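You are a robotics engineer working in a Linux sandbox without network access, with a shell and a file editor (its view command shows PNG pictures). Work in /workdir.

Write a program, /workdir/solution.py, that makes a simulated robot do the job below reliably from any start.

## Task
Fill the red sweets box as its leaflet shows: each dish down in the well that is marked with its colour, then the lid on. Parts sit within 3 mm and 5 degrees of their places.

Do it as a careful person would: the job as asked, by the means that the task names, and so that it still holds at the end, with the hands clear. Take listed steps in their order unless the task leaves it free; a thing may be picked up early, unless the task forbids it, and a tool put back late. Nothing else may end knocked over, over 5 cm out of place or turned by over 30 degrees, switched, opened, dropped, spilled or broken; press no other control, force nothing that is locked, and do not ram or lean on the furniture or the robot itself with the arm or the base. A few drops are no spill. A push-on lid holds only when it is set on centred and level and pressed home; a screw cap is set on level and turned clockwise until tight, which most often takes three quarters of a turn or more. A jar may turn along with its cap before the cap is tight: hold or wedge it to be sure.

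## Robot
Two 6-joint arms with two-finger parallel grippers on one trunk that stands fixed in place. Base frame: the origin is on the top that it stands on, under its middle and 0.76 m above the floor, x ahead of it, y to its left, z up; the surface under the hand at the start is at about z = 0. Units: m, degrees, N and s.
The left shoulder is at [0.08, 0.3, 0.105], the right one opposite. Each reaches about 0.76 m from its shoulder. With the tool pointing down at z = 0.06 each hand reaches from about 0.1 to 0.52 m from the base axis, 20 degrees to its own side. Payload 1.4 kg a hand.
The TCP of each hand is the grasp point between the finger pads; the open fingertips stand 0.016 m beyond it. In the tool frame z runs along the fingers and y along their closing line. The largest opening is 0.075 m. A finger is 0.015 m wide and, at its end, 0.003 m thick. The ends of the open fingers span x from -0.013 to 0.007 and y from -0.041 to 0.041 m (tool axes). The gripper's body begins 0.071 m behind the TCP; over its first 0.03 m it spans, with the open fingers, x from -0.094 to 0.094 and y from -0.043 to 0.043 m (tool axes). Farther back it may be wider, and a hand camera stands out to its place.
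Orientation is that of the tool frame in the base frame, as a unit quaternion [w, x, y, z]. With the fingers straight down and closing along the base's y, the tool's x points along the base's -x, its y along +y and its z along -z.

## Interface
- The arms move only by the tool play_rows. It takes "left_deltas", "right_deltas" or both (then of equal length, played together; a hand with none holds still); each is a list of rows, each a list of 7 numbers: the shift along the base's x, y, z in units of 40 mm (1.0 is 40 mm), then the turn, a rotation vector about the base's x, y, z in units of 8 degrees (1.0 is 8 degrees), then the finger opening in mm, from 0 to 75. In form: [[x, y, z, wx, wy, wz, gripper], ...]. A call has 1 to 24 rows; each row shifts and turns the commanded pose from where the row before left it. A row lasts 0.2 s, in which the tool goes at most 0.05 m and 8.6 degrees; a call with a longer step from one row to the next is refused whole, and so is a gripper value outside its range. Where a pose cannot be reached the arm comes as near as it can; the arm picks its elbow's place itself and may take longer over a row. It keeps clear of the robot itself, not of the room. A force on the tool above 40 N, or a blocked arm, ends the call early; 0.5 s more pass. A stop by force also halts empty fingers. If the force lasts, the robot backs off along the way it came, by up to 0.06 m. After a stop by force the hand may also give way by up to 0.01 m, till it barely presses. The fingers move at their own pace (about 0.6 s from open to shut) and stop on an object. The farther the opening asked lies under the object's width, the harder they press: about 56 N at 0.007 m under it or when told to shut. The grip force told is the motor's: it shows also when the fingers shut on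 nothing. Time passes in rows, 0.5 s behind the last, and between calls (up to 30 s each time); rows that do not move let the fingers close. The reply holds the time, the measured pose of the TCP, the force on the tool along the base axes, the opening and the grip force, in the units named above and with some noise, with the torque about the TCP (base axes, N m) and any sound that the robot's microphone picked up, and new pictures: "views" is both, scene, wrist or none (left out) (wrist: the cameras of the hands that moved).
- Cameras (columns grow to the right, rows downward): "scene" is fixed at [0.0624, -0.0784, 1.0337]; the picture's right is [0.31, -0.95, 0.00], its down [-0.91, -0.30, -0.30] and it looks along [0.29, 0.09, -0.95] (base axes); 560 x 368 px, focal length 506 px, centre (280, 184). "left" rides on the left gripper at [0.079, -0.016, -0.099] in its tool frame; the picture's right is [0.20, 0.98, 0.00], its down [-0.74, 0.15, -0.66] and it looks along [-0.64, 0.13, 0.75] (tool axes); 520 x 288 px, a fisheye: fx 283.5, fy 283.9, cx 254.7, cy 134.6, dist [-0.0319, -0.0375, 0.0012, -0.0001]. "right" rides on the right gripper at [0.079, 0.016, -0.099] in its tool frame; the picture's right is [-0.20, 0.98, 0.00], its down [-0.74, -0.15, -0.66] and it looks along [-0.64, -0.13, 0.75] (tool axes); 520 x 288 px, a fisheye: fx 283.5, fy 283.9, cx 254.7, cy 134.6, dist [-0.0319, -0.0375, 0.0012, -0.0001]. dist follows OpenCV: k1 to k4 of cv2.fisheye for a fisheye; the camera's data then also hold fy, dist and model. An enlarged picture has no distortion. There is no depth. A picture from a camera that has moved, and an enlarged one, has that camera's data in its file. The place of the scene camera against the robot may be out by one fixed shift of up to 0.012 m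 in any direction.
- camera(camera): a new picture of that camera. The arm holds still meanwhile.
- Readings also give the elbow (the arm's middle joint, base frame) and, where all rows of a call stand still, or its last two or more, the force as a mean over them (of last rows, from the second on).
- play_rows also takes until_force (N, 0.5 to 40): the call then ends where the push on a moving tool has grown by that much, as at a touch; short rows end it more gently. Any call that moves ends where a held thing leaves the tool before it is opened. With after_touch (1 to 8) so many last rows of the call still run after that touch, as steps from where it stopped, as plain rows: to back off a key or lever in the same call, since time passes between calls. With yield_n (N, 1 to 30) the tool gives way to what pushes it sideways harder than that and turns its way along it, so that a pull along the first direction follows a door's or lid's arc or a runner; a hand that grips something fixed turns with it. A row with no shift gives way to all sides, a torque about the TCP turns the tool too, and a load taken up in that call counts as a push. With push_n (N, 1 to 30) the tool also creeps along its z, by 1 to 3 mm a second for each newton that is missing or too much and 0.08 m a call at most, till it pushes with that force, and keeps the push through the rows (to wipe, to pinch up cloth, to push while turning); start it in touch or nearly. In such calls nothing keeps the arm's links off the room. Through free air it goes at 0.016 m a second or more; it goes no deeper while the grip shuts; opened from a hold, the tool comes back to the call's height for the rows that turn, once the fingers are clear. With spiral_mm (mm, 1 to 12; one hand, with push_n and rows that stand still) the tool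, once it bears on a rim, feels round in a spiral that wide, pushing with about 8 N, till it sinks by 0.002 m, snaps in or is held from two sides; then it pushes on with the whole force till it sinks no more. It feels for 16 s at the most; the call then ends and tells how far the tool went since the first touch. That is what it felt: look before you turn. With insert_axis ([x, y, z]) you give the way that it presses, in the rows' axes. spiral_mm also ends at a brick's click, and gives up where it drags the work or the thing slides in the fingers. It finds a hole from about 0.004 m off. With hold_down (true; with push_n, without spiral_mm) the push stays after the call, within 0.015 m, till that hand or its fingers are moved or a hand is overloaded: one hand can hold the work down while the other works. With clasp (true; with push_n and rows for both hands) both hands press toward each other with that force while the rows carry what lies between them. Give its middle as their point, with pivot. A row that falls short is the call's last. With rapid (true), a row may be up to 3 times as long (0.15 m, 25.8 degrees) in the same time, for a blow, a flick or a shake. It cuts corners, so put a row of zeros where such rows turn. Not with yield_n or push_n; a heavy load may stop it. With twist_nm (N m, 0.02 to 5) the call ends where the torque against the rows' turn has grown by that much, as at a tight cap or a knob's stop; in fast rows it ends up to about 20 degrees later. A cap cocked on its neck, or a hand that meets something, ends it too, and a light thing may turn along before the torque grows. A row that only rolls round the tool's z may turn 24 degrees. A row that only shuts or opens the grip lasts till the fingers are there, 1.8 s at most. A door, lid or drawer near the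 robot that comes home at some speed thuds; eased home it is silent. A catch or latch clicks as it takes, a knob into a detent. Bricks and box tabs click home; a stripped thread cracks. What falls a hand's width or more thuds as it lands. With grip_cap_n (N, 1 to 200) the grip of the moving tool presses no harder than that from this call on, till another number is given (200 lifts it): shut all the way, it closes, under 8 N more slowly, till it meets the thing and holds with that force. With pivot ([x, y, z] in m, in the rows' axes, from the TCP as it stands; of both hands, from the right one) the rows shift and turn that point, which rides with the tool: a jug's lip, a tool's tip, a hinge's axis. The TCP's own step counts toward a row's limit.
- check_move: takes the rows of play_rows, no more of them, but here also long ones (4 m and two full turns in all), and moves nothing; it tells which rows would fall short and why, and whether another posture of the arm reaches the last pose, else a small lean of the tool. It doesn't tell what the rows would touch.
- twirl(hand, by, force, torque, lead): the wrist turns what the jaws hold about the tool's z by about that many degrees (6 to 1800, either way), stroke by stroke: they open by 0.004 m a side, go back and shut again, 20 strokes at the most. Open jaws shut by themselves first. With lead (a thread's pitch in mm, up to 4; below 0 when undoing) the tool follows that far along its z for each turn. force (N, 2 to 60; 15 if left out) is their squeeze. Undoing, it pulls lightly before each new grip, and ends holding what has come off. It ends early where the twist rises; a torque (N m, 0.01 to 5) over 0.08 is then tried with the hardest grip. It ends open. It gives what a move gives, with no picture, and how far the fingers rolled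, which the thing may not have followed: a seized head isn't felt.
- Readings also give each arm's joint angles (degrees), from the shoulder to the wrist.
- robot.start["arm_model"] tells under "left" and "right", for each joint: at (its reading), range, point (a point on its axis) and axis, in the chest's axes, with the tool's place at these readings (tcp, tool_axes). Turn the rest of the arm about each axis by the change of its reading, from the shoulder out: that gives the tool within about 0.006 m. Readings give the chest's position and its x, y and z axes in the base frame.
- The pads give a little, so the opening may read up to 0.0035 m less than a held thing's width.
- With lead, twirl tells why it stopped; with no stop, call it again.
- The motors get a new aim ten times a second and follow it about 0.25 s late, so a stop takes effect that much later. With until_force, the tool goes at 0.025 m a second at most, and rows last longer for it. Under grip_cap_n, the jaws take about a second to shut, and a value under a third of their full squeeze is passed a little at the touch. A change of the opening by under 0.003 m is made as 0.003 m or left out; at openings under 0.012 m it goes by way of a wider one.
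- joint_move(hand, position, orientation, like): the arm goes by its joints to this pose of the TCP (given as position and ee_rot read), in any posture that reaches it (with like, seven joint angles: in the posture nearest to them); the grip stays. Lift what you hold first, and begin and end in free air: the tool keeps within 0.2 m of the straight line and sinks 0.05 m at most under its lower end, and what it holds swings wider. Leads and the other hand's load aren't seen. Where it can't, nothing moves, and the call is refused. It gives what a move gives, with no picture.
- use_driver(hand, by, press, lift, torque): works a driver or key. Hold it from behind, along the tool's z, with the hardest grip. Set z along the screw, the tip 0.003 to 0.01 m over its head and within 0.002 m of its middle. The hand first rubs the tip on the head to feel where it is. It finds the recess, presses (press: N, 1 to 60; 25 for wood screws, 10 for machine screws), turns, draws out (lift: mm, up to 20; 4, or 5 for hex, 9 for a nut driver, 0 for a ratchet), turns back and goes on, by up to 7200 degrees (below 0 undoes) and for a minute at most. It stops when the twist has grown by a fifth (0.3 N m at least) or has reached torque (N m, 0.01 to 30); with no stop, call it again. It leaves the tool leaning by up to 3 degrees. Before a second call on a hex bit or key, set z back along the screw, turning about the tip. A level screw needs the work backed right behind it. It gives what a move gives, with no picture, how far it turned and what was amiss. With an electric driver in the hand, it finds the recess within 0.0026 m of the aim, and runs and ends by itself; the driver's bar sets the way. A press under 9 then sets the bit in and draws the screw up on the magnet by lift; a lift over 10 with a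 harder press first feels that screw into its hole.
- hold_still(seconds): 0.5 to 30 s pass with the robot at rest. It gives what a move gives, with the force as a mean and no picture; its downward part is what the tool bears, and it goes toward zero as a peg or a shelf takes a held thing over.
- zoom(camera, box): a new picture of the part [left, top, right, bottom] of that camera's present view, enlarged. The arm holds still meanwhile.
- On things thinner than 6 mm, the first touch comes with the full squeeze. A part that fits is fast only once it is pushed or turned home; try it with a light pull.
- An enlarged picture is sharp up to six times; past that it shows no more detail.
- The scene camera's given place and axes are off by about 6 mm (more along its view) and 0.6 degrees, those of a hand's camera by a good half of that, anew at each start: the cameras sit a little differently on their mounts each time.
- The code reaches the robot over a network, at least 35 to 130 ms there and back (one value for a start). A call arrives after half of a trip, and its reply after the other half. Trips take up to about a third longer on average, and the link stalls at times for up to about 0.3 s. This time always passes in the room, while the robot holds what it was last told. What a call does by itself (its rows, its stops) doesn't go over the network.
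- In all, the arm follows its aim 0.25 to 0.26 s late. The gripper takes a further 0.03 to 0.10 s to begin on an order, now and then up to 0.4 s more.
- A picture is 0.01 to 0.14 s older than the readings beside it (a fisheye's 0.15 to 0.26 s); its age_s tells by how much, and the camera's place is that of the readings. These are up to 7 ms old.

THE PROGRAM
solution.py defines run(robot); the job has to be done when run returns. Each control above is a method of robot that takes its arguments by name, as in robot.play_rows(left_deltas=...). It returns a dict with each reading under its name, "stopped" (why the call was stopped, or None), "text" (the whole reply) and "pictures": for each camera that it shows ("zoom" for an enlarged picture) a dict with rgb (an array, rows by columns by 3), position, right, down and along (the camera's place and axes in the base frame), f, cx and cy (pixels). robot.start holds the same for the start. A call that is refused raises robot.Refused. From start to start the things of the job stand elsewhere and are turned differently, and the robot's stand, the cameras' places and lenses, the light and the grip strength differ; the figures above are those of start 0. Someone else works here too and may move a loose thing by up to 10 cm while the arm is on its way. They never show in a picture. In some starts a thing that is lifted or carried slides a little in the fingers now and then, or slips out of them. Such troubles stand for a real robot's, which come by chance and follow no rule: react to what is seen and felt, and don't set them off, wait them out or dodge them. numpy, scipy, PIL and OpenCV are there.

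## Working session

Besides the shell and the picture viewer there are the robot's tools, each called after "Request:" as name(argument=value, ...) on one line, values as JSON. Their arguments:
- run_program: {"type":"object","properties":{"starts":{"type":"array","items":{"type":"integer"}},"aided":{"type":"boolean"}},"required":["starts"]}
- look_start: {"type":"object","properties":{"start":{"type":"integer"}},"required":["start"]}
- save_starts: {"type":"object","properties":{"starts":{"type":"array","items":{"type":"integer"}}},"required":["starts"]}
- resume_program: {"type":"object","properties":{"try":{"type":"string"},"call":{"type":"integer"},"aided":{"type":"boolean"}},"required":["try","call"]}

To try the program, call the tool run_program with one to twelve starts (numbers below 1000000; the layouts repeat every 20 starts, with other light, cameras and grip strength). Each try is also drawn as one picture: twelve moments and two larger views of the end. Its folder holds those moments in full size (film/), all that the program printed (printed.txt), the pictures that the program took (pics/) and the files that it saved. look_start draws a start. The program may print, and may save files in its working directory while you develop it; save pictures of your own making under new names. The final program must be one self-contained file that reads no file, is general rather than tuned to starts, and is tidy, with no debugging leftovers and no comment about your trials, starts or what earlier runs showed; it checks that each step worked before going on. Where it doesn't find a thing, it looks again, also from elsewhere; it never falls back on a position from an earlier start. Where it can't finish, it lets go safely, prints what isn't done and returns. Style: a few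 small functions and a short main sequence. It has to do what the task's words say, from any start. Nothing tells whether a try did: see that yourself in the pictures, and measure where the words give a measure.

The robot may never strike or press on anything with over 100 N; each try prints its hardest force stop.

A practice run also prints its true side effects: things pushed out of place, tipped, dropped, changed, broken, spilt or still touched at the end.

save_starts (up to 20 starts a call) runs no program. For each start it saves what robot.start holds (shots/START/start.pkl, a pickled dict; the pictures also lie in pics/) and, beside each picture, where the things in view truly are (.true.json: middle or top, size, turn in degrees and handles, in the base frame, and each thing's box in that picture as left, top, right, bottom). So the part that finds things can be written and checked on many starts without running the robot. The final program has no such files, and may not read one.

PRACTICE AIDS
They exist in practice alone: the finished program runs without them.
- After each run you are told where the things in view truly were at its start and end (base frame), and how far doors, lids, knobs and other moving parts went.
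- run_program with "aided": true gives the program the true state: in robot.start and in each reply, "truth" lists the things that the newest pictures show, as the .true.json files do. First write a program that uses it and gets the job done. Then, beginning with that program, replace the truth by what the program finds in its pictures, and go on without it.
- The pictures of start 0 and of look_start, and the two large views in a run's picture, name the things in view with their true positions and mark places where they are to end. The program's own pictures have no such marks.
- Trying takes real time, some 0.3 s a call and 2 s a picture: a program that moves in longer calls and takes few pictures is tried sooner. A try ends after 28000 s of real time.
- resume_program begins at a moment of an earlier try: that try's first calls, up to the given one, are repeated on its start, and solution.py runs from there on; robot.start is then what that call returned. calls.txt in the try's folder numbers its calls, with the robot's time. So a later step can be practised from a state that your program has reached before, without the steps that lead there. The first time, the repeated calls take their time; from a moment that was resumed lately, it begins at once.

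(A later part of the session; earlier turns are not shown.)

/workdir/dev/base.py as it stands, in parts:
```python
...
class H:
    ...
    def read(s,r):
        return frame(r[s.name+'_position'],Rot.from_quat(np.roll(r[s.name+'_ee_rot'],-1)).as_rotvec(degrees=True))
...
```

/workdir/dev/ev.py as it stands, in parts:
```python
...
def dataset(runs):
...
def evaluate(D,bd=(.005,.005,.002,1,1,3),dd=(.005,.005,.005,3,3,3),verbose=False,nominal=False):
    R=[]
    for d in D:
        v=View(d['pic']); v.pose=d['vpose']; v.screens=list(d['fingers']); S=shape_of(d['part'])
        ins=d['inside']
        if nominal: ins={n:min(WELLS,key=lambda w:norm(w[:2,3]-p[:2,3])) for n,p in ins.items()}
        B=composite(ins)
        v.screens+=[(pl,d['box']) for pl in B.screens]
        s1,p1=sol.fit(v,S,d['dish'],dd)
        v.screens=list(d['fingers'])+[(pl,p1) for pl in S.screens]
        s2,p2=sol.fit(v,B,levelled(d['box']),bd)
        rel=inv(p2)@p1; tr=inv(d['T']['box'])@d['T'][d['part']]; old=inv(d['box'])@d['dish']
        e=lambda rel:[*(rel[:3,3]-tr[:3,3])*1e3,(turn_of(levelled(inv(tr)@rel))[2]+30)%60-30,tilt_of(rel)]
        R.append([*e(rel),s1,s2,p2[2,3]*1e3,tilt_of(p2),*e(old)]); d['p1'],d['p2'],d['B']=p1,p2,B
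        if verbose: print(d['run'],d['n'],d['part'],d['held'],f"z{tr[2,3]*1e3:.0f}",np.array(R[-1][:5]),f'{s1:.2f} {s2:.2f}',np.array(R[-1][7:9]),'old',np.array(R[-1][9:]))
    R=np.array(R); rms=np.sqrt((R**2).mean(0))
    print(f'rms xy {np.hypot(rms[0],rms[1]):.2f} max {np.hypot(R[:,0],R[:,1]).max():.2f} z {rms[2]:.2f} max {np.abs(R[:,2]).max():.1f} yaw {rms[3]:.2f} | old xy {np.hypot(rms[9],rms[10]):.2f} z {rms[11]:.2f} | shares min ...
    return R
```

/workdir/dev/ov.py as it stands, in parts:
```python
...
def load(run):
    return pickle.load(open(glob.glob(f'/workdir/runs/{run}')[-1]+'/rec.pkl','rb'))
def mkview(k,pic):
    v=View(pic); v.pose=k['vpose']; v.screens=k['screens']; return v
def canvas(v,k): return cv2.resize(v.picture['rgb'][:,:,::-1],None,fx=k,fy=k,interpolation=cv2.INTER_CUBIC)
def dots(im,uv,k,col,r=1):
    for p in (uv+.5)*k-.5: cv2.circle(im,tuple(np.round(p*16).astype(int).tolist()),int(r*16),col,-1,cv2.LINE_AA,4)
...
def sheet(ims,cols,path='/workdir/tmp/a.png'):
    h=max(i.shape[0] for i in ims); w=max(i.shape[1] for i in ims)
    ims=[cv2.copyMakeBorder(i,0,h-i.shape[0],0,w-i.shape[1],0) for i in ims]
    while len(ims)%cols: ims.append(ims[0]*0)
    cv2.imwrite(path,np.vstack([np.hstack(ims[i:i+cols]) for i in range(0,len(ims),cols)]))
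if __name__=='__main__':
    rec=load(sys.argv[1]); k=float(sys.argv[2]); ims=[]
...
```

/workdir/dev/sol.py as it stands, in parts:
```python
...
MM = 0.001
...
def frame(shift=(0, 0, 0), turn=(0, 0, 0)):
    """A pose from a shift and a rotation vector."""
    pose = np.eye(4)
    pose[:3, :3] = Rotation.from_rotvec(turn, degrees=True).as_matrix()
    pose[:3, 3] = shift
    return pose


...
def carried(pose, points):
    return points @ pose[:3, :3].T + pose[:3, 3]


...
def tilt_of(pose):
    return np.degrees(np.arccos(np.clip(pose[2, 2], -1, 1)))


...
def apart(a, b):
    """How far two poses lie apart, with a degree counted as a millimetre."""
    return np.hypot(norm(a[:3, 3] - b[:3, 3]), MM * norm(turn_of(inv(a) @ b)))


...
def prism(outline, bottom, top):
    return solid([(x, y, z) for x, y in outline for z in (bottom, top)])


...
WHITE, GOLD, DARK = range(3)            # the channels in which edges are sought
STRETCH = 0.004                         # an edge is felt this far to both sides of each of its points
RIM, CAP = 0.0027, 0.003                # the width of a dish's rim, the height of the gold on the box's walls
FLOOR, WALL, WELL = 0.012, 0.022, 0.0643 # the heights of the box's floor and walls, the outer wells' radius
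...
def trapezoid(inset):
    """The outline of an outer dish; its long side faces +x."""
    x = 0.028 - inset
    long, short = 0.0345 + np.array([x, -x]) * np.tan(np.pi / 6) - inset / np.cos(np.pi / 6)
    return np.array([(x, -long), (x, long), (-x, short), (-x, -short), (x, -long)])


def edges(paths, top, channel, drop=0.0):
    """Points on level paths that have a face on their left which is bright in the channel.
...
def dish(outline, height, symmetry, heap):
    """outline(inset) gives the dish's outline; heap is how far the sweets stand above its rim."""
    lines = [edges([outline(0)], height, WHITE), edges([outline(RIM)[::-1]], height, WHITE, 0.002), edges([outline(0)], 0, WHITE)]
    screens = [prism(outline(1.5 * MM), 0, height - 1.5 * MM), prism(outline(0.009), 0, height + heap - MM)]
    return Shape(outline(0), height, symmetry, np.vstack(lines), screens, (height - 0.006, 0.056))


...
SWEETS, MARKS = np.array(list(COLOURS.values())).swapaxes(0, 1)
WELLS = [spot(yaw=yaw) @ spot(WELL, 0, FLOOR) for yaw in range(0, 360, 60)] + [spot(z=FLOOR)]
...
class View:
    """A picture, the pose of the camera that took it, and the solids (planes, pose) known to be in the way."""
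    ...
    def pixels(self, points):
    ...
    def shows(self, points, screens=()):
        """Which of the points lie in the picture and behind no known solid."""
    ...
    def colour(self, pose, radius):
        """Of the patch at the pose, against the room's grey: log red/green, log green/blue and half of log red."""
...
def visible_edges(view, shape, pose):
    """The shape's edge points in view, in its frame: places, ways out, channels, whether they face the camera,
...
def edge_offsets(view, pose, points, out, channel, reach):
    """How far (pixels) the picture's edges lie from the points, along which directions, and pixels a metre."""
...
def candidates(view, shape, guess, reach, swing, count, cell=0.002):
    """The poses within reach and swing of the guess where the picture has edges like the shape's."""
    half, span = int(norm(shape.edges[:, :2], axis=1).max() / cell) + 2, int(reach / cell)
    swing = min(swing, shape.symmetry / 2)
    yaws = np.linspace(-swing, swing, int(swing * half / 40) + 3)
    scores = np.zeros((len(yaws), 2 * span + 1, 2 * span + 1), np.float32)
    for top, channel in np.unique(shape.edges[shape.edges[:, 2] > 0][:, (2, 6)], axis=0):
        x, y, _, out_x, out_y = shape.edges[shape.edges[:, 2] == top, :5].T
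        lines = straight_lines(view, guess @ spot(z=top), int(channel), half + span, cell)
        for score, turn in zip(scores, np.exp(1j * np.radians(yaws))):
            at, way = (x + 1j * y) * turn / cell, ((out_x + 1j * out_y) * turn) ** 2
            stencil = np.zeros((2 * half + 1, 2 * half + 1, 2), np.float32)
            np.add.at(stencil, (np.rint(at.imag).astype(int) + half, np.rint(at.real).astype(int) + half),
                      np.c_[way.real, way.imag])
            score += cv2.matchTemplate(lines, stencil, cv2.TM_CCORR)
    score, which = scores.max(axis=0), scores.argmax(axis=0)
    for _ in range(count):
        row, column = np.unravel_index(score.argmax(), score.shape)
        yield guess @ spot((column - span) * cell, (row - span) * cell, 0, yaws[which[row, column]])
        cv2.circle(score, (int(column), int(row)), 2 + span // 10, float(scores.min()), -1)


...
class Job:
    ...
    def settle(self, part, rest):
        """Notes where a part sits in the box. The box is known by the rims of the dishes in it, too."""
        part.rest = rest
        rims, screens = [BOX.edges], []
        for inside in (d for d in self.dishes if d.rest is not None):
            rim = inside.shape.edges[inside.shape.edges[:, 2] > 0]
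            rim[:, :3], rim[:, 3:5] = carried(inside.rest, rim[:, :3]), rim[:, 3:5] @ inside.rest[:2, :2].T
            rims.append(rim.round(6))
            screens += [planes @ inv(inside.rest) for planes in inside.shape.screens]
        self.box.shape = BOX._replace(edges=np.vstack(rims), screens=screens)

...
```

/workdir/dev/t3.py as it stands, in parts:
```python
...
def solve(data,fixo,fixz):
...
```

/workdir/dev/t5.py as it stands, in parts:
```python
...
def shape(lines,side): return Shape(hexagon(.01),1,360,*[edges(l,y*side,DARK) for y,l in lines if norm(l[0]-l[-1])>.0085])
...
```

View /workdir/tmp/a.png

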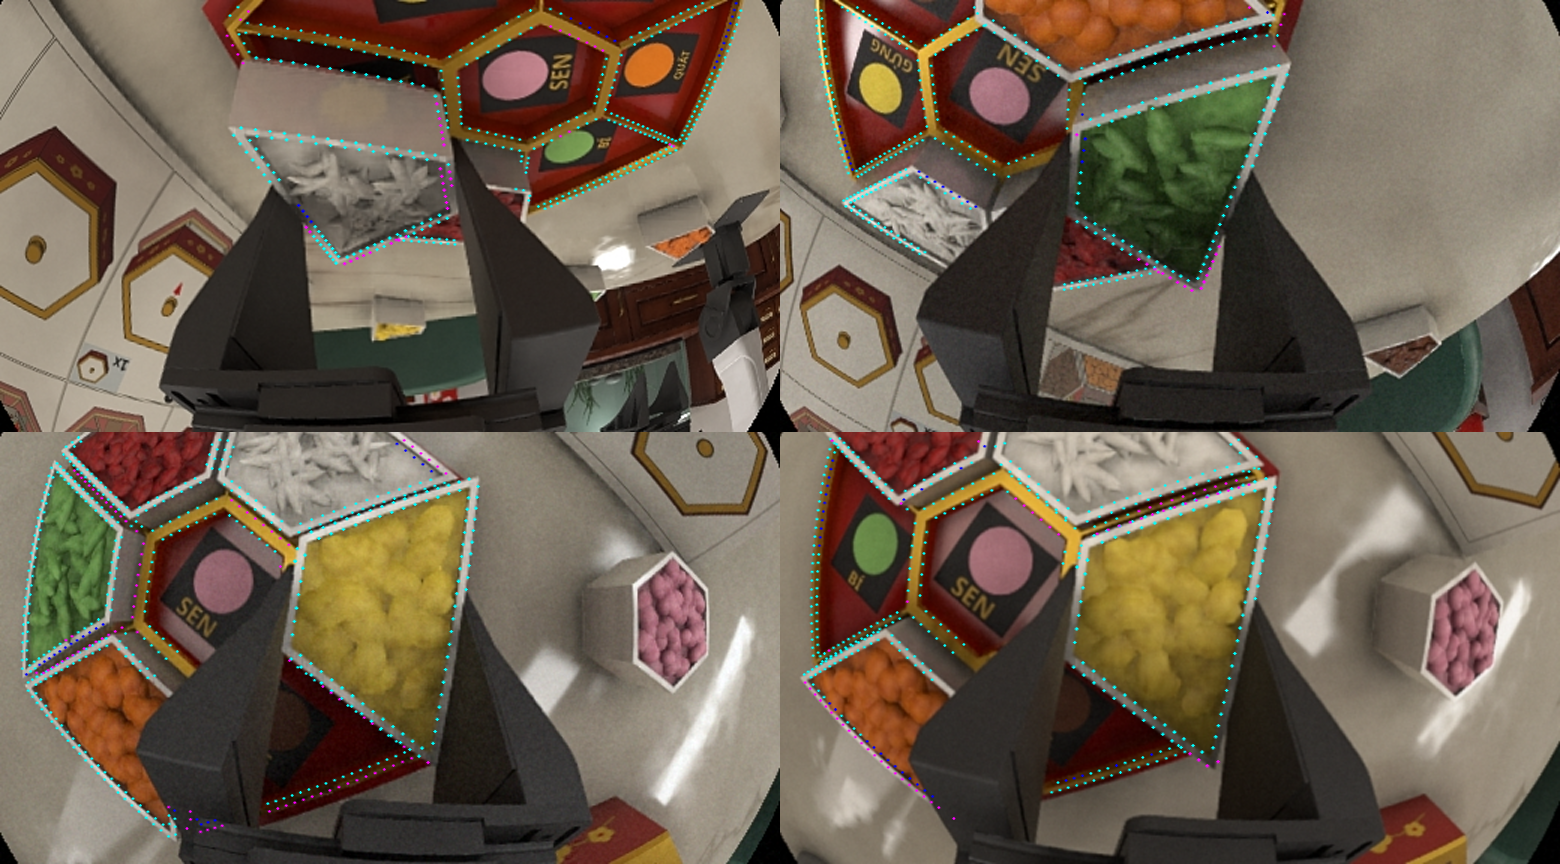

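```bash
cd /workdir/dev; cat > t10.py <<'E'
from ev import *
D=dataset(['008_start1','008_start5'])
sel=[d for d in D if (d['run'][-1],d['n']) in (('1',96),('1',193))]
R=evaluate(sel,verbose=True)
ims=[]
for d in sel:
    v=View(d['pic']); v.pose=d['vpose']; v.screens=list(d['fingers'])+[(pl,d['p2']) for pl in d['B'].screens]
    k=4; im=canvas(v,k)
    tr=d['p2']@inv(d['T']['box'])@d['T'][d['part']]
    for pose,col in ((d['p1'],(255,0,255)),(tr,(255,0,0))):
        pts,out,ch,fac,vg=visible_edges(v,OUTER_DISH,pose)
        dots(im,v.pixels(carried(pose,pts)),k,col,1.8)
    ims.append(im[10*k:200*k,145*k:345*k])
sheet(ims,2)
E
python3 t10.py
```

```text
008_start1 96 white True z27 [ 1.6  5.4 -2.6  1.3  1.7] 0.79 0.94 [2.6 0.7] old [ 1.2 -1.   0.8  0.3  0.2]
008_start1 193 green True z25 [ 2.2  1.2 -2.1 -1.3  5.3] 0.85 0.98 [-0.4  0.4] old [-2.  -1.1  2.1 -0.7  2.3]
rms xy 4.38 max 5.64 z 2.34 max 2.6 yaw 1.32 | old xy 1.97 z 1.61 | shares min 0.79 0.94 mean 0.82 0.96
```

View /workdir/tmp/a.png

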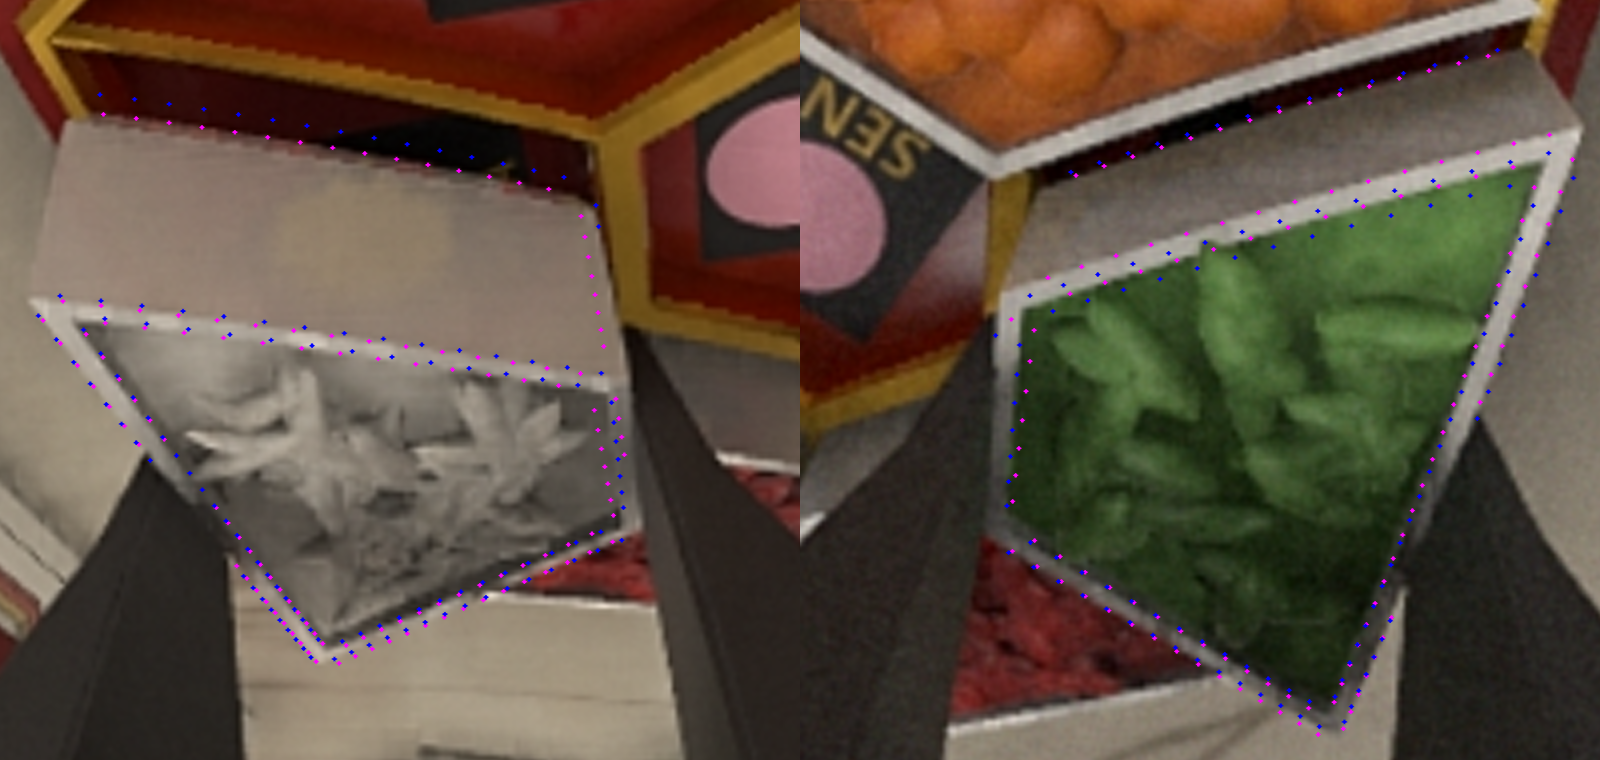

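```bash
cd /workdir/dev; cat ba.py; python3 - <<'E'
import json,glob
f=sorted(glob.glob('/workdir/shots/*/pics/*scene.true.json'))[0]
for t in json.load(open(f)) if isinstance(json.load(open(f)),list) else json.load(open(f)).items(): print(t)
E
```

```text
from ev import *
from vis0 import load as lp
from scipy.optimize import least_squares
import sys
st=pickle.load(open('../shots/1/start.pkl','rb'))
class R: start=st
hands={'left':Hand(R,'left',1),'right':Hand(R,'right',-1)}
ins={'white':spot(.064,0,FLOOR,-.5),'red':spot(.033,.055,FLOOR,60),'orange':spot(-.064,-.001,FLOOR,179)}
B=composite(ins)
E0=B.edges; nb=len(BOX.edges)
grp=np.zeros(len(E0),int); own=np.full(len(E0),-1)
ap=np.sum(E0[:nb,:2]*E0[:nb,3:5],axis=1)
grp[:nb]=np.select([abs(ap-.097)<1e-4,abs(ap+.095)<1e-4,abs(ap-.035)<1e-4,abs(ap+.030)<1e-4],[0,1,2,3],4)
nd=(len(E0)-nb)//3; no=len(edges([trapezoid(0)],0,0))
for i in range(3): own[nb+i*nd:nb+(i+1)*nd]=i; grp[nb+i*nd:nb+i*nd+no]=5; grp[nb+i*nd+no:nb+(i+1)*nd]=6
cen=np.array([p[:3,3] for p in ins.values()])
raws=sorted(glob.glob('../runs/009_start1/pics/*_left.png')+glob.glob('../runs/009_start1/pics/*_right.png')); zooms=sorted(glob.glob('../runs/009_start1/pics/*_zoom.png'))
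views=[];poses=[]
for fr,fz in zip(raws,zooms):
    h=hands['left' if 'left' in fr else 'right']; vr=View(lp(fr[:-4])); v=View(lp(fz[:-4])) if sys.argv[1]=='zoom' else vr
    T=vr.pose@inv(h.camera); v.screens=[(FINGER,T@np.diag([1,s,1,1])@spot(y=.0375)) for s in (1,-1)]
    s,p=sightings(v,B,spot(.355,0),.03,8,4,.01,4)[0]; s,p=fit(v,B,p,(.01,.01,.01,4,4,4))
    if s>.7: views.append(v);poses.append(p)
print(len(views))
def model(g):
    P=E0[:,:3].copy(); out=np.c_[E0[:,3:5],np.zeros(len(E0))]
    g=g.copy(); g[1]=g[0]
    P+=out*g[grp][:,None]*MM
    for i,q in enumerate(ins.values()):
        sl=(own==i)&(np.abs(out@q[:3,0])<.9); P[sl]+=out[sl]*g[19+grp[sl]-5][:,None]*MM
    P[:,2]+=np.array([0,0,g[7],g[7],g[8],g[9],g[9]])[grp]*MM
    for i in range(3):
        m=own==i; d=g[10+3*i:13+3*i]; P[m]=carried(spot(d[0]*MM,d[1]*MM,0,d[2]),P[m]-cen[i])+cen[i]
    return P
g=np.zeros(21); x=np.zeros((len(views),6))
for it in range(3):
    obs=[]
    for v,p,xi in zip(views,poses,x):
        T=p@frame(xi[:3]*MM,xi[3:]); P=model(g); out=np.c_[E0[:,3:5],np.zeros(len(E0))]
        facing=np.sum((carried(inv(T),v.pose[:3,3])-P)*out,axis=1)>0
        seen=v.shows(carried(T,P),[(pl,T) for pl in B.screens])&(~facing|(grp==5))
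        idx=np.flatnonzero(seen); off,ac,sc=edge_offsets(v,T,P[idx],out[idx],E0[idx,6].astype(int),1.2*MM)
        ok=np.isfinite(off); obs.append((idx[ok],(v.pixels(carried(T,P[idx]))+off[:,None]*ac)[ok],ac[ok]))
    def res(z):
        g=z[:21]; P=model(g); r=[]
        for v,p,xi,(idx,uv,ac) in zip(views,poses,z[21:].reshape(-1,6),obs):
            r.append(np.sum((uv-v.pixels(carried(p@frame(xi[:3]*MM,xi[3:]),P[idx])))*ac,axis=1))
        return np.concatenate([*r,g[10:19]*.3,g[:10]*.01])
    s=least_squares(res,np.r_[g,x.ravel()],loss='cauchy',f_scale=.4,max_nfev=15); g,x=s.x[:21],s.x[21:].reshape(-1,6)
    np.set_printoptions(precision=2)
    print('out shifts wall o/i, ring o/i, div, rim o/i',g[:7],'dz ring,div,rim',g[7:10],'dishes',g[10:19],'slant extra',g[19:],'med',np.median(np.abs(s.fun)).round(2))
print(np.array([[(p@frame(xi[:3]*MM,xi[3:]))[2,3]*1e3] for p,xi in zip(poses,x)]).T)
pickle.dump((g,x,poses),open(f'ba_{sys.argv[1]}.pkl','wb'))
('time_s', 0.0)
('things', [{'name': 'sweets box base', 'centre': [0.359, -0.008, 0.011], 'size': [0.245, 0.212, 0.022], 'yaw': -91.0, 'tilt': 0, 'foot_top_z': [0.0, 0.022], 'box': [237, 144, 347, 254]}, {'name': 'coconut dish', 'centre': [0.18, 0.171, 0.015], 'size': [0.101, 0.056, 0.03], 'yaw': -92.0, 'tilt': 0, 'foot_top_z': [0.0, 0.03], 'box': [161, 228, 208, 267]}, {'name': 'melon seed dish', 'centre': [0.432, 0.192, 0.015], 'size': [0.101, 0.056, 0.03], 'yaw': -90.0, 'tilt': 0, 'foot_top_z': [0.0, 0.03], 'box': [195, 118, 240, 154]}, {'name': 'winter melon dish', 'centre': [0.184, 0.3, 0.015], 'size': [0.101, 0.056, 0.03], 'yaw': -23.0, 'tilt': 0, 'foot_top_z': [0.0, 0.03], 'box': [97, 201, 139, 246]}, {'name': 'kumquat dish', 'centre': [0.344, 0.194, 0.015], 'size': [0.101, 0.056, 0.03], 'yaw': -83.0, 'tilt': 0, 'foot_top_z':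 [0.0, 0.03], 'box': [177, 155, 225, 190]}, {'name': 'tamarind dish', 'centre': [0.305, 0.362, 0.015], 'size': [0.101, 0.056, 0.03], 'yaw': -108.0, 'tilt': 0, 'foot_top_z': [0.0, 0.03], 'box': [103, 143, 146, 184]}, {'name': 'ginger dish', 'centre': [0.411, 0.327, 0.015], 'size': [0.101, 0.056, 0.03], 'yaw': -82.0, 'tilt': 0, 'foot_top_z': [0.0, 0.03], 'box': [136, 112, 179, 144]}, {'name': 'lotus seed dish', 'centre': [0.174, 0.019, 0.023], 'size': [0.065, 0.056, 0.046], 'yaw': -61.0, 'tilt': 0, 'foot_top_z': [0.0, 0.046], 'box': [232, 259, 265, 293]}, {'name': 'sweets box lid', 'centre': [0.255, -0.298, 0.041], 'size': [0.238, 0.206, 0.081], 'yaw': -81.0, 'tilt': 0, 'foot_top_z': [0.0, 0.081], 'box': [353, 228, 459, 341]}, {'name': 'sweets box leaflet', 'centre': [0.608, 0.108, 0.133], 'size': [0.42, 0.193, 0.265], 'yaw': -88.0, 'tilt': 0, 'foot_top_z': [0.0, 0.265], 'box': [175, 0, 396, 144]}, {'name': 'dining chair', 'centre': [0.55, 0.403, -0.342], 'size': [0.524, 0.526, 0.836], 'yaw': 0.0, 'tilt': 0, 'foot_top_z': [-0.76, 0.076], 'box': [7, 0, 147, 141]}])
```

```bash
cd /workdir/dev; cat > ba2.py <<'E'
from ev import *
def bundle(S,views,poses,model,G,prior,use,iters=5,reach=(3,2.5,2,1.5,1.2,1.2)):
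    """model(g)->points ; use(facing)->mask"""
    E0=S.edges; out=np.c_[E0[:,3:5],np.zeros(len(E0))]; g=np.zeros(G); poses=list(poses)
    for rc in reach:
        obs=[]; P=model(g)
        for v,T in zip(views,poses):
            facing=np.sum((carried(inv(T),v.pose[:3,3])-P)*out,axis=1)>0
            seen=v.shows(carried(T,E0[:,:3]),[(pl,T) for pl in S.screens])&use(facing)
            idx=np.flatnonzero(seen); off,ac,sc=edge_offsets(v,T,P[idx],out[idx],E0[idx,6].astype(int),rc*MM)
            ok=np.isfinite(off); obs.append((idx[ok],(v.pixels(carried(T,P[idx]))+off[:,None]*ac)[ok],ac[ok]))
        for it in range(iters):
            A=np.diag(prior**-2.); b=-g*prior**-2.; keep=[]; P=model(g); Pg=[model(g+.1*e) for e in np.eye(G)]; allr=[]
            for v,T,(idx,uv,ac) in zip(views,poses,obs):
                f=lambda T,P:np.sum((v.pixels(carried(T,P[idx]))-uv)*ac,axis=1)
                r=f(T,P); Jg=np.array([(f(T,Q)-r)/.1 for Q in Pg]).T
                Jx=np.array([(f(T@frame(e[:3]*MM*.1,e[3:]*.1),P)-r)/.1 for e in np.eye(6)]).T
                w=1/(1+(r/(.4*rc))**2)**2
                H=Jx.T*w@Jx+np.eye(6)*.01; C=Jx.T*w@Jg; bx=-Jx.T*w@r
                A+=Jg.T*w@Jg-C.T@np.linalg.solve(H,C); b+=-Jg.T*w@r-C.T@np.linalg.solve(H,bx); keep.append((H,C,bx)); allr.append(r)
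            dg=np.linalg.solve(A,b); g=g+dg
            for i,(H,C,bx) in enumerate(keep):
                dx=np.linalg.solve(H,bx-C@dg); poses[i]=poses[i]@frame(dx[:3]*MM,dx[3:])
        print(rc,g.round(2).tolist(),'med',np.median(np.abs(np.concatenate(allr))).round(2))
    print('sd',np.sqrt(np.diag(inv(A))).round(2).tolist())
    return g,poses,obs,allr
if __name__=='__main__':
    S=OUTER_DISH; E0=S.edges
    views=[];poses=[];tags=[]
    for run in ('008_start1','008_start5'):
        last=None
        for name,a,pic in load(run):
            if name=='sight' and a['ok'] and a['name'] not in ('box','pink','lid','white'):
                v=mkview(a,pic); rel=inv(v.pose)@a['pose']
                if last is not None and apart(last,rel)<.004 and a['n']%5: continue
                last=rel
                if a['pose'][2,3]>.006 and a['pose'][2,3]<.045: continue
                s,p=fit(v,S,a['pose'],(.005,.005,.005,3,3,3))
                if s>.7: views.append(v);poses.append(p);tags.append((run[-1],a['n'],a['name']))
    print(len(views))
    n0=len(edges([trapezoid(0)],0,0)); kind=np.where(E0[:,2]==0,2,np.where(E0[:,5]>0,1,0))
    o=E0[:,3]*np.where(kind==1,-1,1); side=np.where(o>.9,0,np.where(o<-.9,1,2))
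    out=np.c_[E0[:,3:5],np.zeros(len(E0))]
    def model(g):
        P=E0[:,:3]+out*g[kind*3+side][:,None]*MM+out*g[10]*MM
        P[:,2]+=(kind==2)*g[9]*MM
        return P
    prior=np.array([.01,.01,2,2,2,2,2,2,2,4,.01])
    g,poses,obs,r=bundle(S,views,poses,model,11,prior,lambda f:~f|(kind!=1))
    for k in range(3):
        for s in range(3):
            x=np.concatenate([ri[(kind[o[0]]==k)&(side[o[0]]==s)] for ri,o in zip(r,obs)]); print(k,s,len(x),np.percentile(x,[10,50,90]).round(2).tolist() if len(x) else '')
    print('z on table',np.array([p[2,3]*1e3 for p in poses if p[2,3]<.02]))
E
python3 ba2.py
```

```text
90
3 [0.0, 0.0, 0.01, 0.06, 0.17, -0.03, 0.12, 0.04, -0.36, 2.78, 0.0] med 0.06
2.5 [0.0, 0.0, 0.0, 0.05, 0.17, -0.01, 0.12, 0.01, -0.3, 2.99, 0.0] med 0.06
2 [0.0, 0.0, 0.0, 0.05, 0.17, -0.01, 0.13, 0.05, -0.26, 3.11, 0.0] med 0.06
1.5 [0.0, 0.0, 0.0, 0.05, 0.16, -0.01, 0.13, 0.05, -0.24, 3.2, 0.0] med 0.06
1.2 [0.0, 0.0, 0.01, 0.04, 0.16, -0.01, 0.11, 0.11, -0.22, 3.28, 0.0] med 0.06
1.2 [0.0, 0.0, 0.01, 0.05, 0.16, -0.01, 0.11, 0.09, -0.22, 3.29, 0.0] med 0.06
sd [0.01, 0.01, 0.05, 0.31, 0.16, 0.06, 1.12, 0.34, 0.16, 0.47, 0.01]
0 0 1463 [-0.12, 0.0, 0.12]
0 1 377 [-0.13, 0.0, 0.13]
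0 2 2283 [-0.12, -0.0, 0.13]
1 0 9 [-0.07, -0.05, 0.13]
1 1 42 [-0.4, 0.02, 0.24]
1 2 754 [-0.12, -0.01, 0.13]
2 0 9 [-0.16, -0.06, 0.27]
2 1 40 [-0.22, -0.02, 0.29]
2 2 686 [-0.14, -0.0, 0.14]
z on table [-3.1 -2.6  0.9  1.8 -1.1  0.6 -2.2  0.1 -2.5 -0.6  2.3  2.7  3.5  3.4  3.1  3.4  2.3  2.9 -3.3 -1.3 -2.  -2.2 -1.1 -2.   0.2 -0.5  0.6 -0.6 -0.2  0.4 -0.5  1.9 -2.7 -2.9 -2.7 -2.8 -2.6 -1.5 -1.2
 -1.4]
```

```bash
cd /workdir/dev; python3 - <<'E'
s=open('sol.py').read()
s=s.replace('''RIM, CAP = 0.0027, 0.003                # the width of a dish's rim, the height of the gold on the box's walls''','''RIM, FOOT = 0.0026, 0.003               # the width of a dish's rim, the height of its foot
CAP = 0.003                             # the height of the gold on the box's walls''')
s=s.replace("edges([outline(0)], 0, WHITE)]","edges([outline(0)], FOOT, WHITE)]").replace("prism(outline(1.5 * MM), 0, height - 1.5 * MM), prism(outline(0.009), 0, height + heap - MM)","prism(outline(1.5 * MM), FOOT + 1.5 * MM, height - 1.5 * MM), prism(outline(0.009), height / 2, height + heap - MM)")
s=s.replace("shape.edges[shape.edges[:, 2] > 0][:, (2, 6)]","shape.edges[shape.edges[:, 2] > FOOT][:, (2, 6)]").replace("inside.shape.edges[inside.shape.edges[:, 2] > 0]","inside.shape.edges[inside.shape.edges[:, 2] > FOOT]")
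open('sol.py','w').write(s)
s=open('ev.py').read()
s=s.replace("%60-30,tilt_of(rel)]","%60-30,tilt_of(rel)-d['tilt']]")
open('ev.py','w').write(s)
E
cat > t9.py <<'E'
from ev import *
D=dataset(['008_start1','008_start5'])
R=evaluate(D)
e=np.hypot(R[:,0],R[:,1])
print('tilt err rms',np.sqrt((R[:,4]**2).mean()))
for i in np.argsort(-e)[:12]: d=D[i]; print(d['run'],d['n'],d['part'],R[i,:5],R[i,5:7].round(2).tolist(),R[i,7:9])
for key in sorted({(d['run'],d['part']) for d in D}):
    m=np.array([(d['run'],d['part'])==key for d in D]); print(key,m.sum(),'mean',R[m,:5].mean(0),'sd',R[m,:5].std(0),R[m,5:7].mean(0).round(2).tolist())
E
python3 t9.py
```

```text
rms xy 0.90 max 3.32 z 1.04 max 3.7 yaw 0.42 | old xy 2.86 z 3.64 | shares min 0.80 0.78 mean 0.94 0.93
tilt err rms 0.6950925994732189
008_start1 100 white [ 0.1  3.3 -2.1  1.1 -0.7] [0.94, 0.92] [1.7 0.7]
008_start1 681 lid [ 2.4  1.5  1.5  0.2 -0.1] [1.0, 0.87] [-0.3  1. ]
008_start1 641 lid [2.4 1.2 1.5 0.6 0.2] [1.0, 0.91] [-0.3  1. ]
008_start1 151 orange [0.9 2.3 1.6 0.1 1.5] [0.97, 0.98] [3.4 0.5]
008_start1 701 lid [2.3 0.6 1.6 0.6 0.6] [1.0, 0.87] [-0.1  1. ]
008_start5 456 yellow [ 0.8 -2.1  2.1  0.   1.4] [0.93, 0.89] [0.8 1.2]
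008_start1 661 lid [2.2 0.2 1.4 0.  1. ] [1.0, 0.89] [-0.1  1. ]
008_start1 84 white [ 0.  -1.9  2.9 -0.3  0.3] [0.86, 0.96] [0.7 1.2]
008_start5 175 white [-0.5  1.9  1.7 -0.7  1.2] [0.87, 0.99] [0.4 1.6]
008_start1 446 yellow [-1.9 -0.4  0.9  0.3  0.5] [0.98, 0.92] [7.4 1.3]
008_start5 75 white [-0.   1.8  3.2 -0.7 -0. ] [0.93, 0.98] [-0.7  1.4]
008_start5 115 white [ 0.2  1.8  2.  -0.2  0.2] [1.0, 1.0] [0.1 1.2]
('008_start1', 'brown') 9 mean [0.4 0.6 0.6 0.3 0.2] sd [0.5 0.5 0.7 0.3 0.2] [0.97, 0.94]
('008_start1', 'green') 42 mean [ 0.3  0.2  0.  -0.1  0.6] sd [0.4 0.4 0.8 0.3 0.3] [0.86, 0.98]
('008_start1', 'lid') 4 mean [2.3 0.9 1.5 0.4 0.4] sd [0.1 0.5 0.1 0.3 0.4] [1.0, 0.88]
('008_start1', 'orange') 11 mean [0.3 0.2 0.4 0.3 0.1] sd [0.5 0.8 0.6 0.3 0.5] [0.98, 0.97]
('008_start1', 'red') 17 mean [ 0.5 -0.   0.2 -0.2  0.2] sd [0.5 0.5 0.4 0.3 0.3] [0.96, 0.99]
('008_start1', 'white') 11 mean [-0.   0.4  0.2  0.4 -0.3] sd [0.6 1.2 1.1 0.5 0.4] [0.9, 0.95]
('008_start1', 'yellow') 84 mean [-0.5  0.2  1.2 -0.1  0.1] sd [0.4 0.4 0.8 0.4 0.5] [0.98, 0.88]
('008_start5', 'brown') 10 mean [ 0.   0.4 -0.1 -0.3  0.3] sd [0.6 0.5 0.8 0.3 0.5] [0.93, 0.97]
('008_start5', 'orange') 10 mean [ 0.5 -0.1 -0.2 -0.2 -0.2] sd [0.2 0.4 0.5 0.2 0.3] [0.92, 0.83]
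('008_start5', 'red') 16 mean [ 0.4  0.1 -0.2 -0.3  0.1] sd [0.4 0.4 0.4 0.3 0.4] [0.97, 0.99]
('008_start5', 'white') 58 mean [ 0.2  0.4  0.4 -0.5  0.1] sd [0.4 0.7 0.7 0.3 0.6] [0.93, 0.97]
('008_start5', 'yellow') 52 mean [ 0.1 -0.2  0.7 -0.1  0.9] sd [0.4 0.6 0.5 0.2 0.8] [0.94, 0.89]
```

```bash
cd /workdir; for r in 008_start1 008_start5; do grep -n -m1 -A14 "> study_box" runs/$r/log.txt | cut -c1-230; done; cd dev; cat > t11.py <<'E'
from ov import *
for run in ('008_start1','008_start5'):
    k=0
    for name,a,pic in load(run):
        if name=='sight' and a['name']=='box':
            v=mkview(a,pic); marks=np.array([v.colour(a['pose']@w,.004) for w in WELLS]); np.set_printoptions(precision=2)
            print(run,a['n'],norm(MARKS[:6,None]-marks[:6],axis=-1).min(0)); k+=1
            if k==2: break
E
python3 t11.py; python3 ov.py 008_start1 1 $(grep -m2 "sight box" ../runs/008_start1/log.txt | sed 's/.*\[\([0-9]*\) [0-9]*s\].*/\1/')
```

```text
4:[13 10s] > study_box left
5-  [14 24s] left 24 rows d [ 151.4 -324.2   -0.8] [  2.9  -5.7 -86.3] -> [271.2 126.3 139.9] F [-1.1, 0.9, -0.2] gap 0.075  
6-  [15 27s] left 8 rows d [  55.8 -119.4   -0. ] [ -1.4  -2.2 -31.8] -> [327.6   5.3 138.5] F [-1.2, 2.2, -0.6] gap 0.075  
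7-  [16 27s] sight box True (359.1,6.7,2.6 yaw -0.7 tilt 1.9,0.5) shares 0.09 0.86 0.86 0.86 0.86 0.87  ([0.355, 0.0, 0.011], 0.0, 0)
8-  [17 28s] left 5 rows d [-10.1  39.2   4.3] [1.9 0.3 3.1] -> [316.2  44.9 142.4] F [0.5, -0.9, 1.1] gap 0.075  
9-  [18 28s] sight box True (361.8,4.3,-0.2 yaw -0.3 tilt 0.2,-0.2) shares 0.86  ([0.355, 0.0, 0.011], 0.0, 0)
10-[18 28s] < study_box (True, array([-1.2, -1.7,  0. ]), np.float64(-2.609096305161235), array([  82. ,  -15.7, -103.9]), array([15.2, 17. ,  0. ]), [np.float64(60.0), np.float64(0.0), np.float64(180.0), np.float64(120.0), np.flo
11-[18 28s] < survey box(361.4,3.7,0.0 yaw -0.3 tilt 0.0,-0.0) red(417.0,199.0,0.0 yaw 22.1 tilt 0.0,0.0) white(169.0,59.0,0.0 yaw 14.4 tilt 0.0,0.0) orange(184.5,202.8,0.0 yaw 44.7 tilt 0.0,0.0) green(267.5,325.7,0.0 yaw -0.1 til
12-[18 28s] > bring red
13-  [19 28s] < plan left direct=True grasp yaw -90 lean -10 goal (32.5,56.3,12.0 yaw 60.0 tilt 0.0,0.0)
14-  [20 32s] left 13 rows d [ 99.5 157.2 -43.3] [ -0.9   1.5 -22.8] -> [417.7 203.6 101.5] F [0.0, -0.2, 0.3] gap 0.0681  
15-  [21 32s] sight red True (418.2,201.4,-2.5 yaw 21.4 tilt 0.0,0.5) shares 1.00  ([0.417, 0.199, 0.015], 22.0, 0)
16-  [21 32s] > grip 
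17-    [21 32s] > steer 
18-      [22 32s] sight red True (417.9,201.5,-1.2 yaw 21.4 tilt 0.1,0.5) shares 1.00  ([0.417, 0.199, 0.015], 22.0, 0)
4:[13 10s] > study_box left
5-  [14 25s] left 24 rows d [ 165.4 -338.     0.2] [  2.9  -6.4 -89.5] -> [285.1 112.3 139.8] F [-0.5, -0.3, -0.4] gap 0.0749  
6-  [15 27s] left 7 rows d [  49.6 -101.4    0. ] [ -1.3  -1.9 -26.8] -> [336.   10.9 139.9] F [-0.3, 0.9, -0.2] gap 0.0749  
7-  [16 27s] sight box True (356.3,-11.8,5.0 yaw -2.7 tilt -1.7,-0.9) shares 0.92  ([0.355, 0.0, 0.011], 0.0, 0)
8-  [17 28s] left 2 rows d [-23.1  24.9   4.2] [-1.5 -0.6 -0.4] -> [313.2  35.4 143.8] F [1.1, -1.6, 1.2] gap 0.0749  
9-  [18 28s] sight box True (354.7,-7.6,0.3 yaw -2.4 tilt 0.0,-0.1) shares 0.88  ([0.355, 0.0, 0.011], 0.0, 0)
10-[18 28s] < study_box (True, array([0.5, 1.9, 0. ]), np.float64(-4.359874038116551), array([ 79.2, -16.7, -99.8]), array([-1.1,  2.4,  0. ]), [np.float64(60.0), np.float64(0.0), np.float64(180.0), np.float64(120.0), np.float64(-
11-[18 28s] < survey box(354.4,-7.7,0.0 yaw -2.4 tilt 0.0,-0.0) red(456.2,185.2,0.0 yaw -10.2 tilt 0.0,0.0) white(133.8,96.1,0.0 yaw 20.5 tilt 0.0,0.0) orange(339.0,191.4,0.0 yaw 10.8 tilt 0.0,0.0) green(196.5,328.9,0.0 yaw 93.9 t
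12-[18 28s] > bring red
13-  [19 28s] < plan left direct=True grasp yaw -90 lean -10 goal (32.5,56.3,12.0 yaw 60.0 tilt 0.0,0.0)
14-  [20 33s] left 16 rows d [143.6 153.1 -42.9] [  1.3  -2.4 -53.6] -> [456.2 189.2 102.5] F [-1.3, 0.1, -1.0] gap 0.0679  
15-  [21 33s] sight red True (469.3,191.2,-0.1 yaw -12.9 tilt -0.5,0.0) shares 0.20 1.00 1.00 0.56 0.53 1.00  ([0.466, 0.195, 0.015], -10.0, 0)
16-  [21 33s] > grip 
17-    [21 33s] > steer 
18-      [22 33s] sight red True (469.3,191.2,-0.1 yaw -12.9 tilt -0.6,0.0) shares 1.00  ([0.466, 0.195, 0.015], -10.0, 0)
008_start1 16 [ 0.07  0.07 14.76 14.76  0.11  0.11]
008_start1 18 [0.06 0.08 0.06 0.08 0.12 0.13]
008_start5 16 [ 0.05  0.06 14.76 14.76  0.11  0.13]
008_start5 18 [0.05 0.07 0.06 0.13 0.14 0.14]
```

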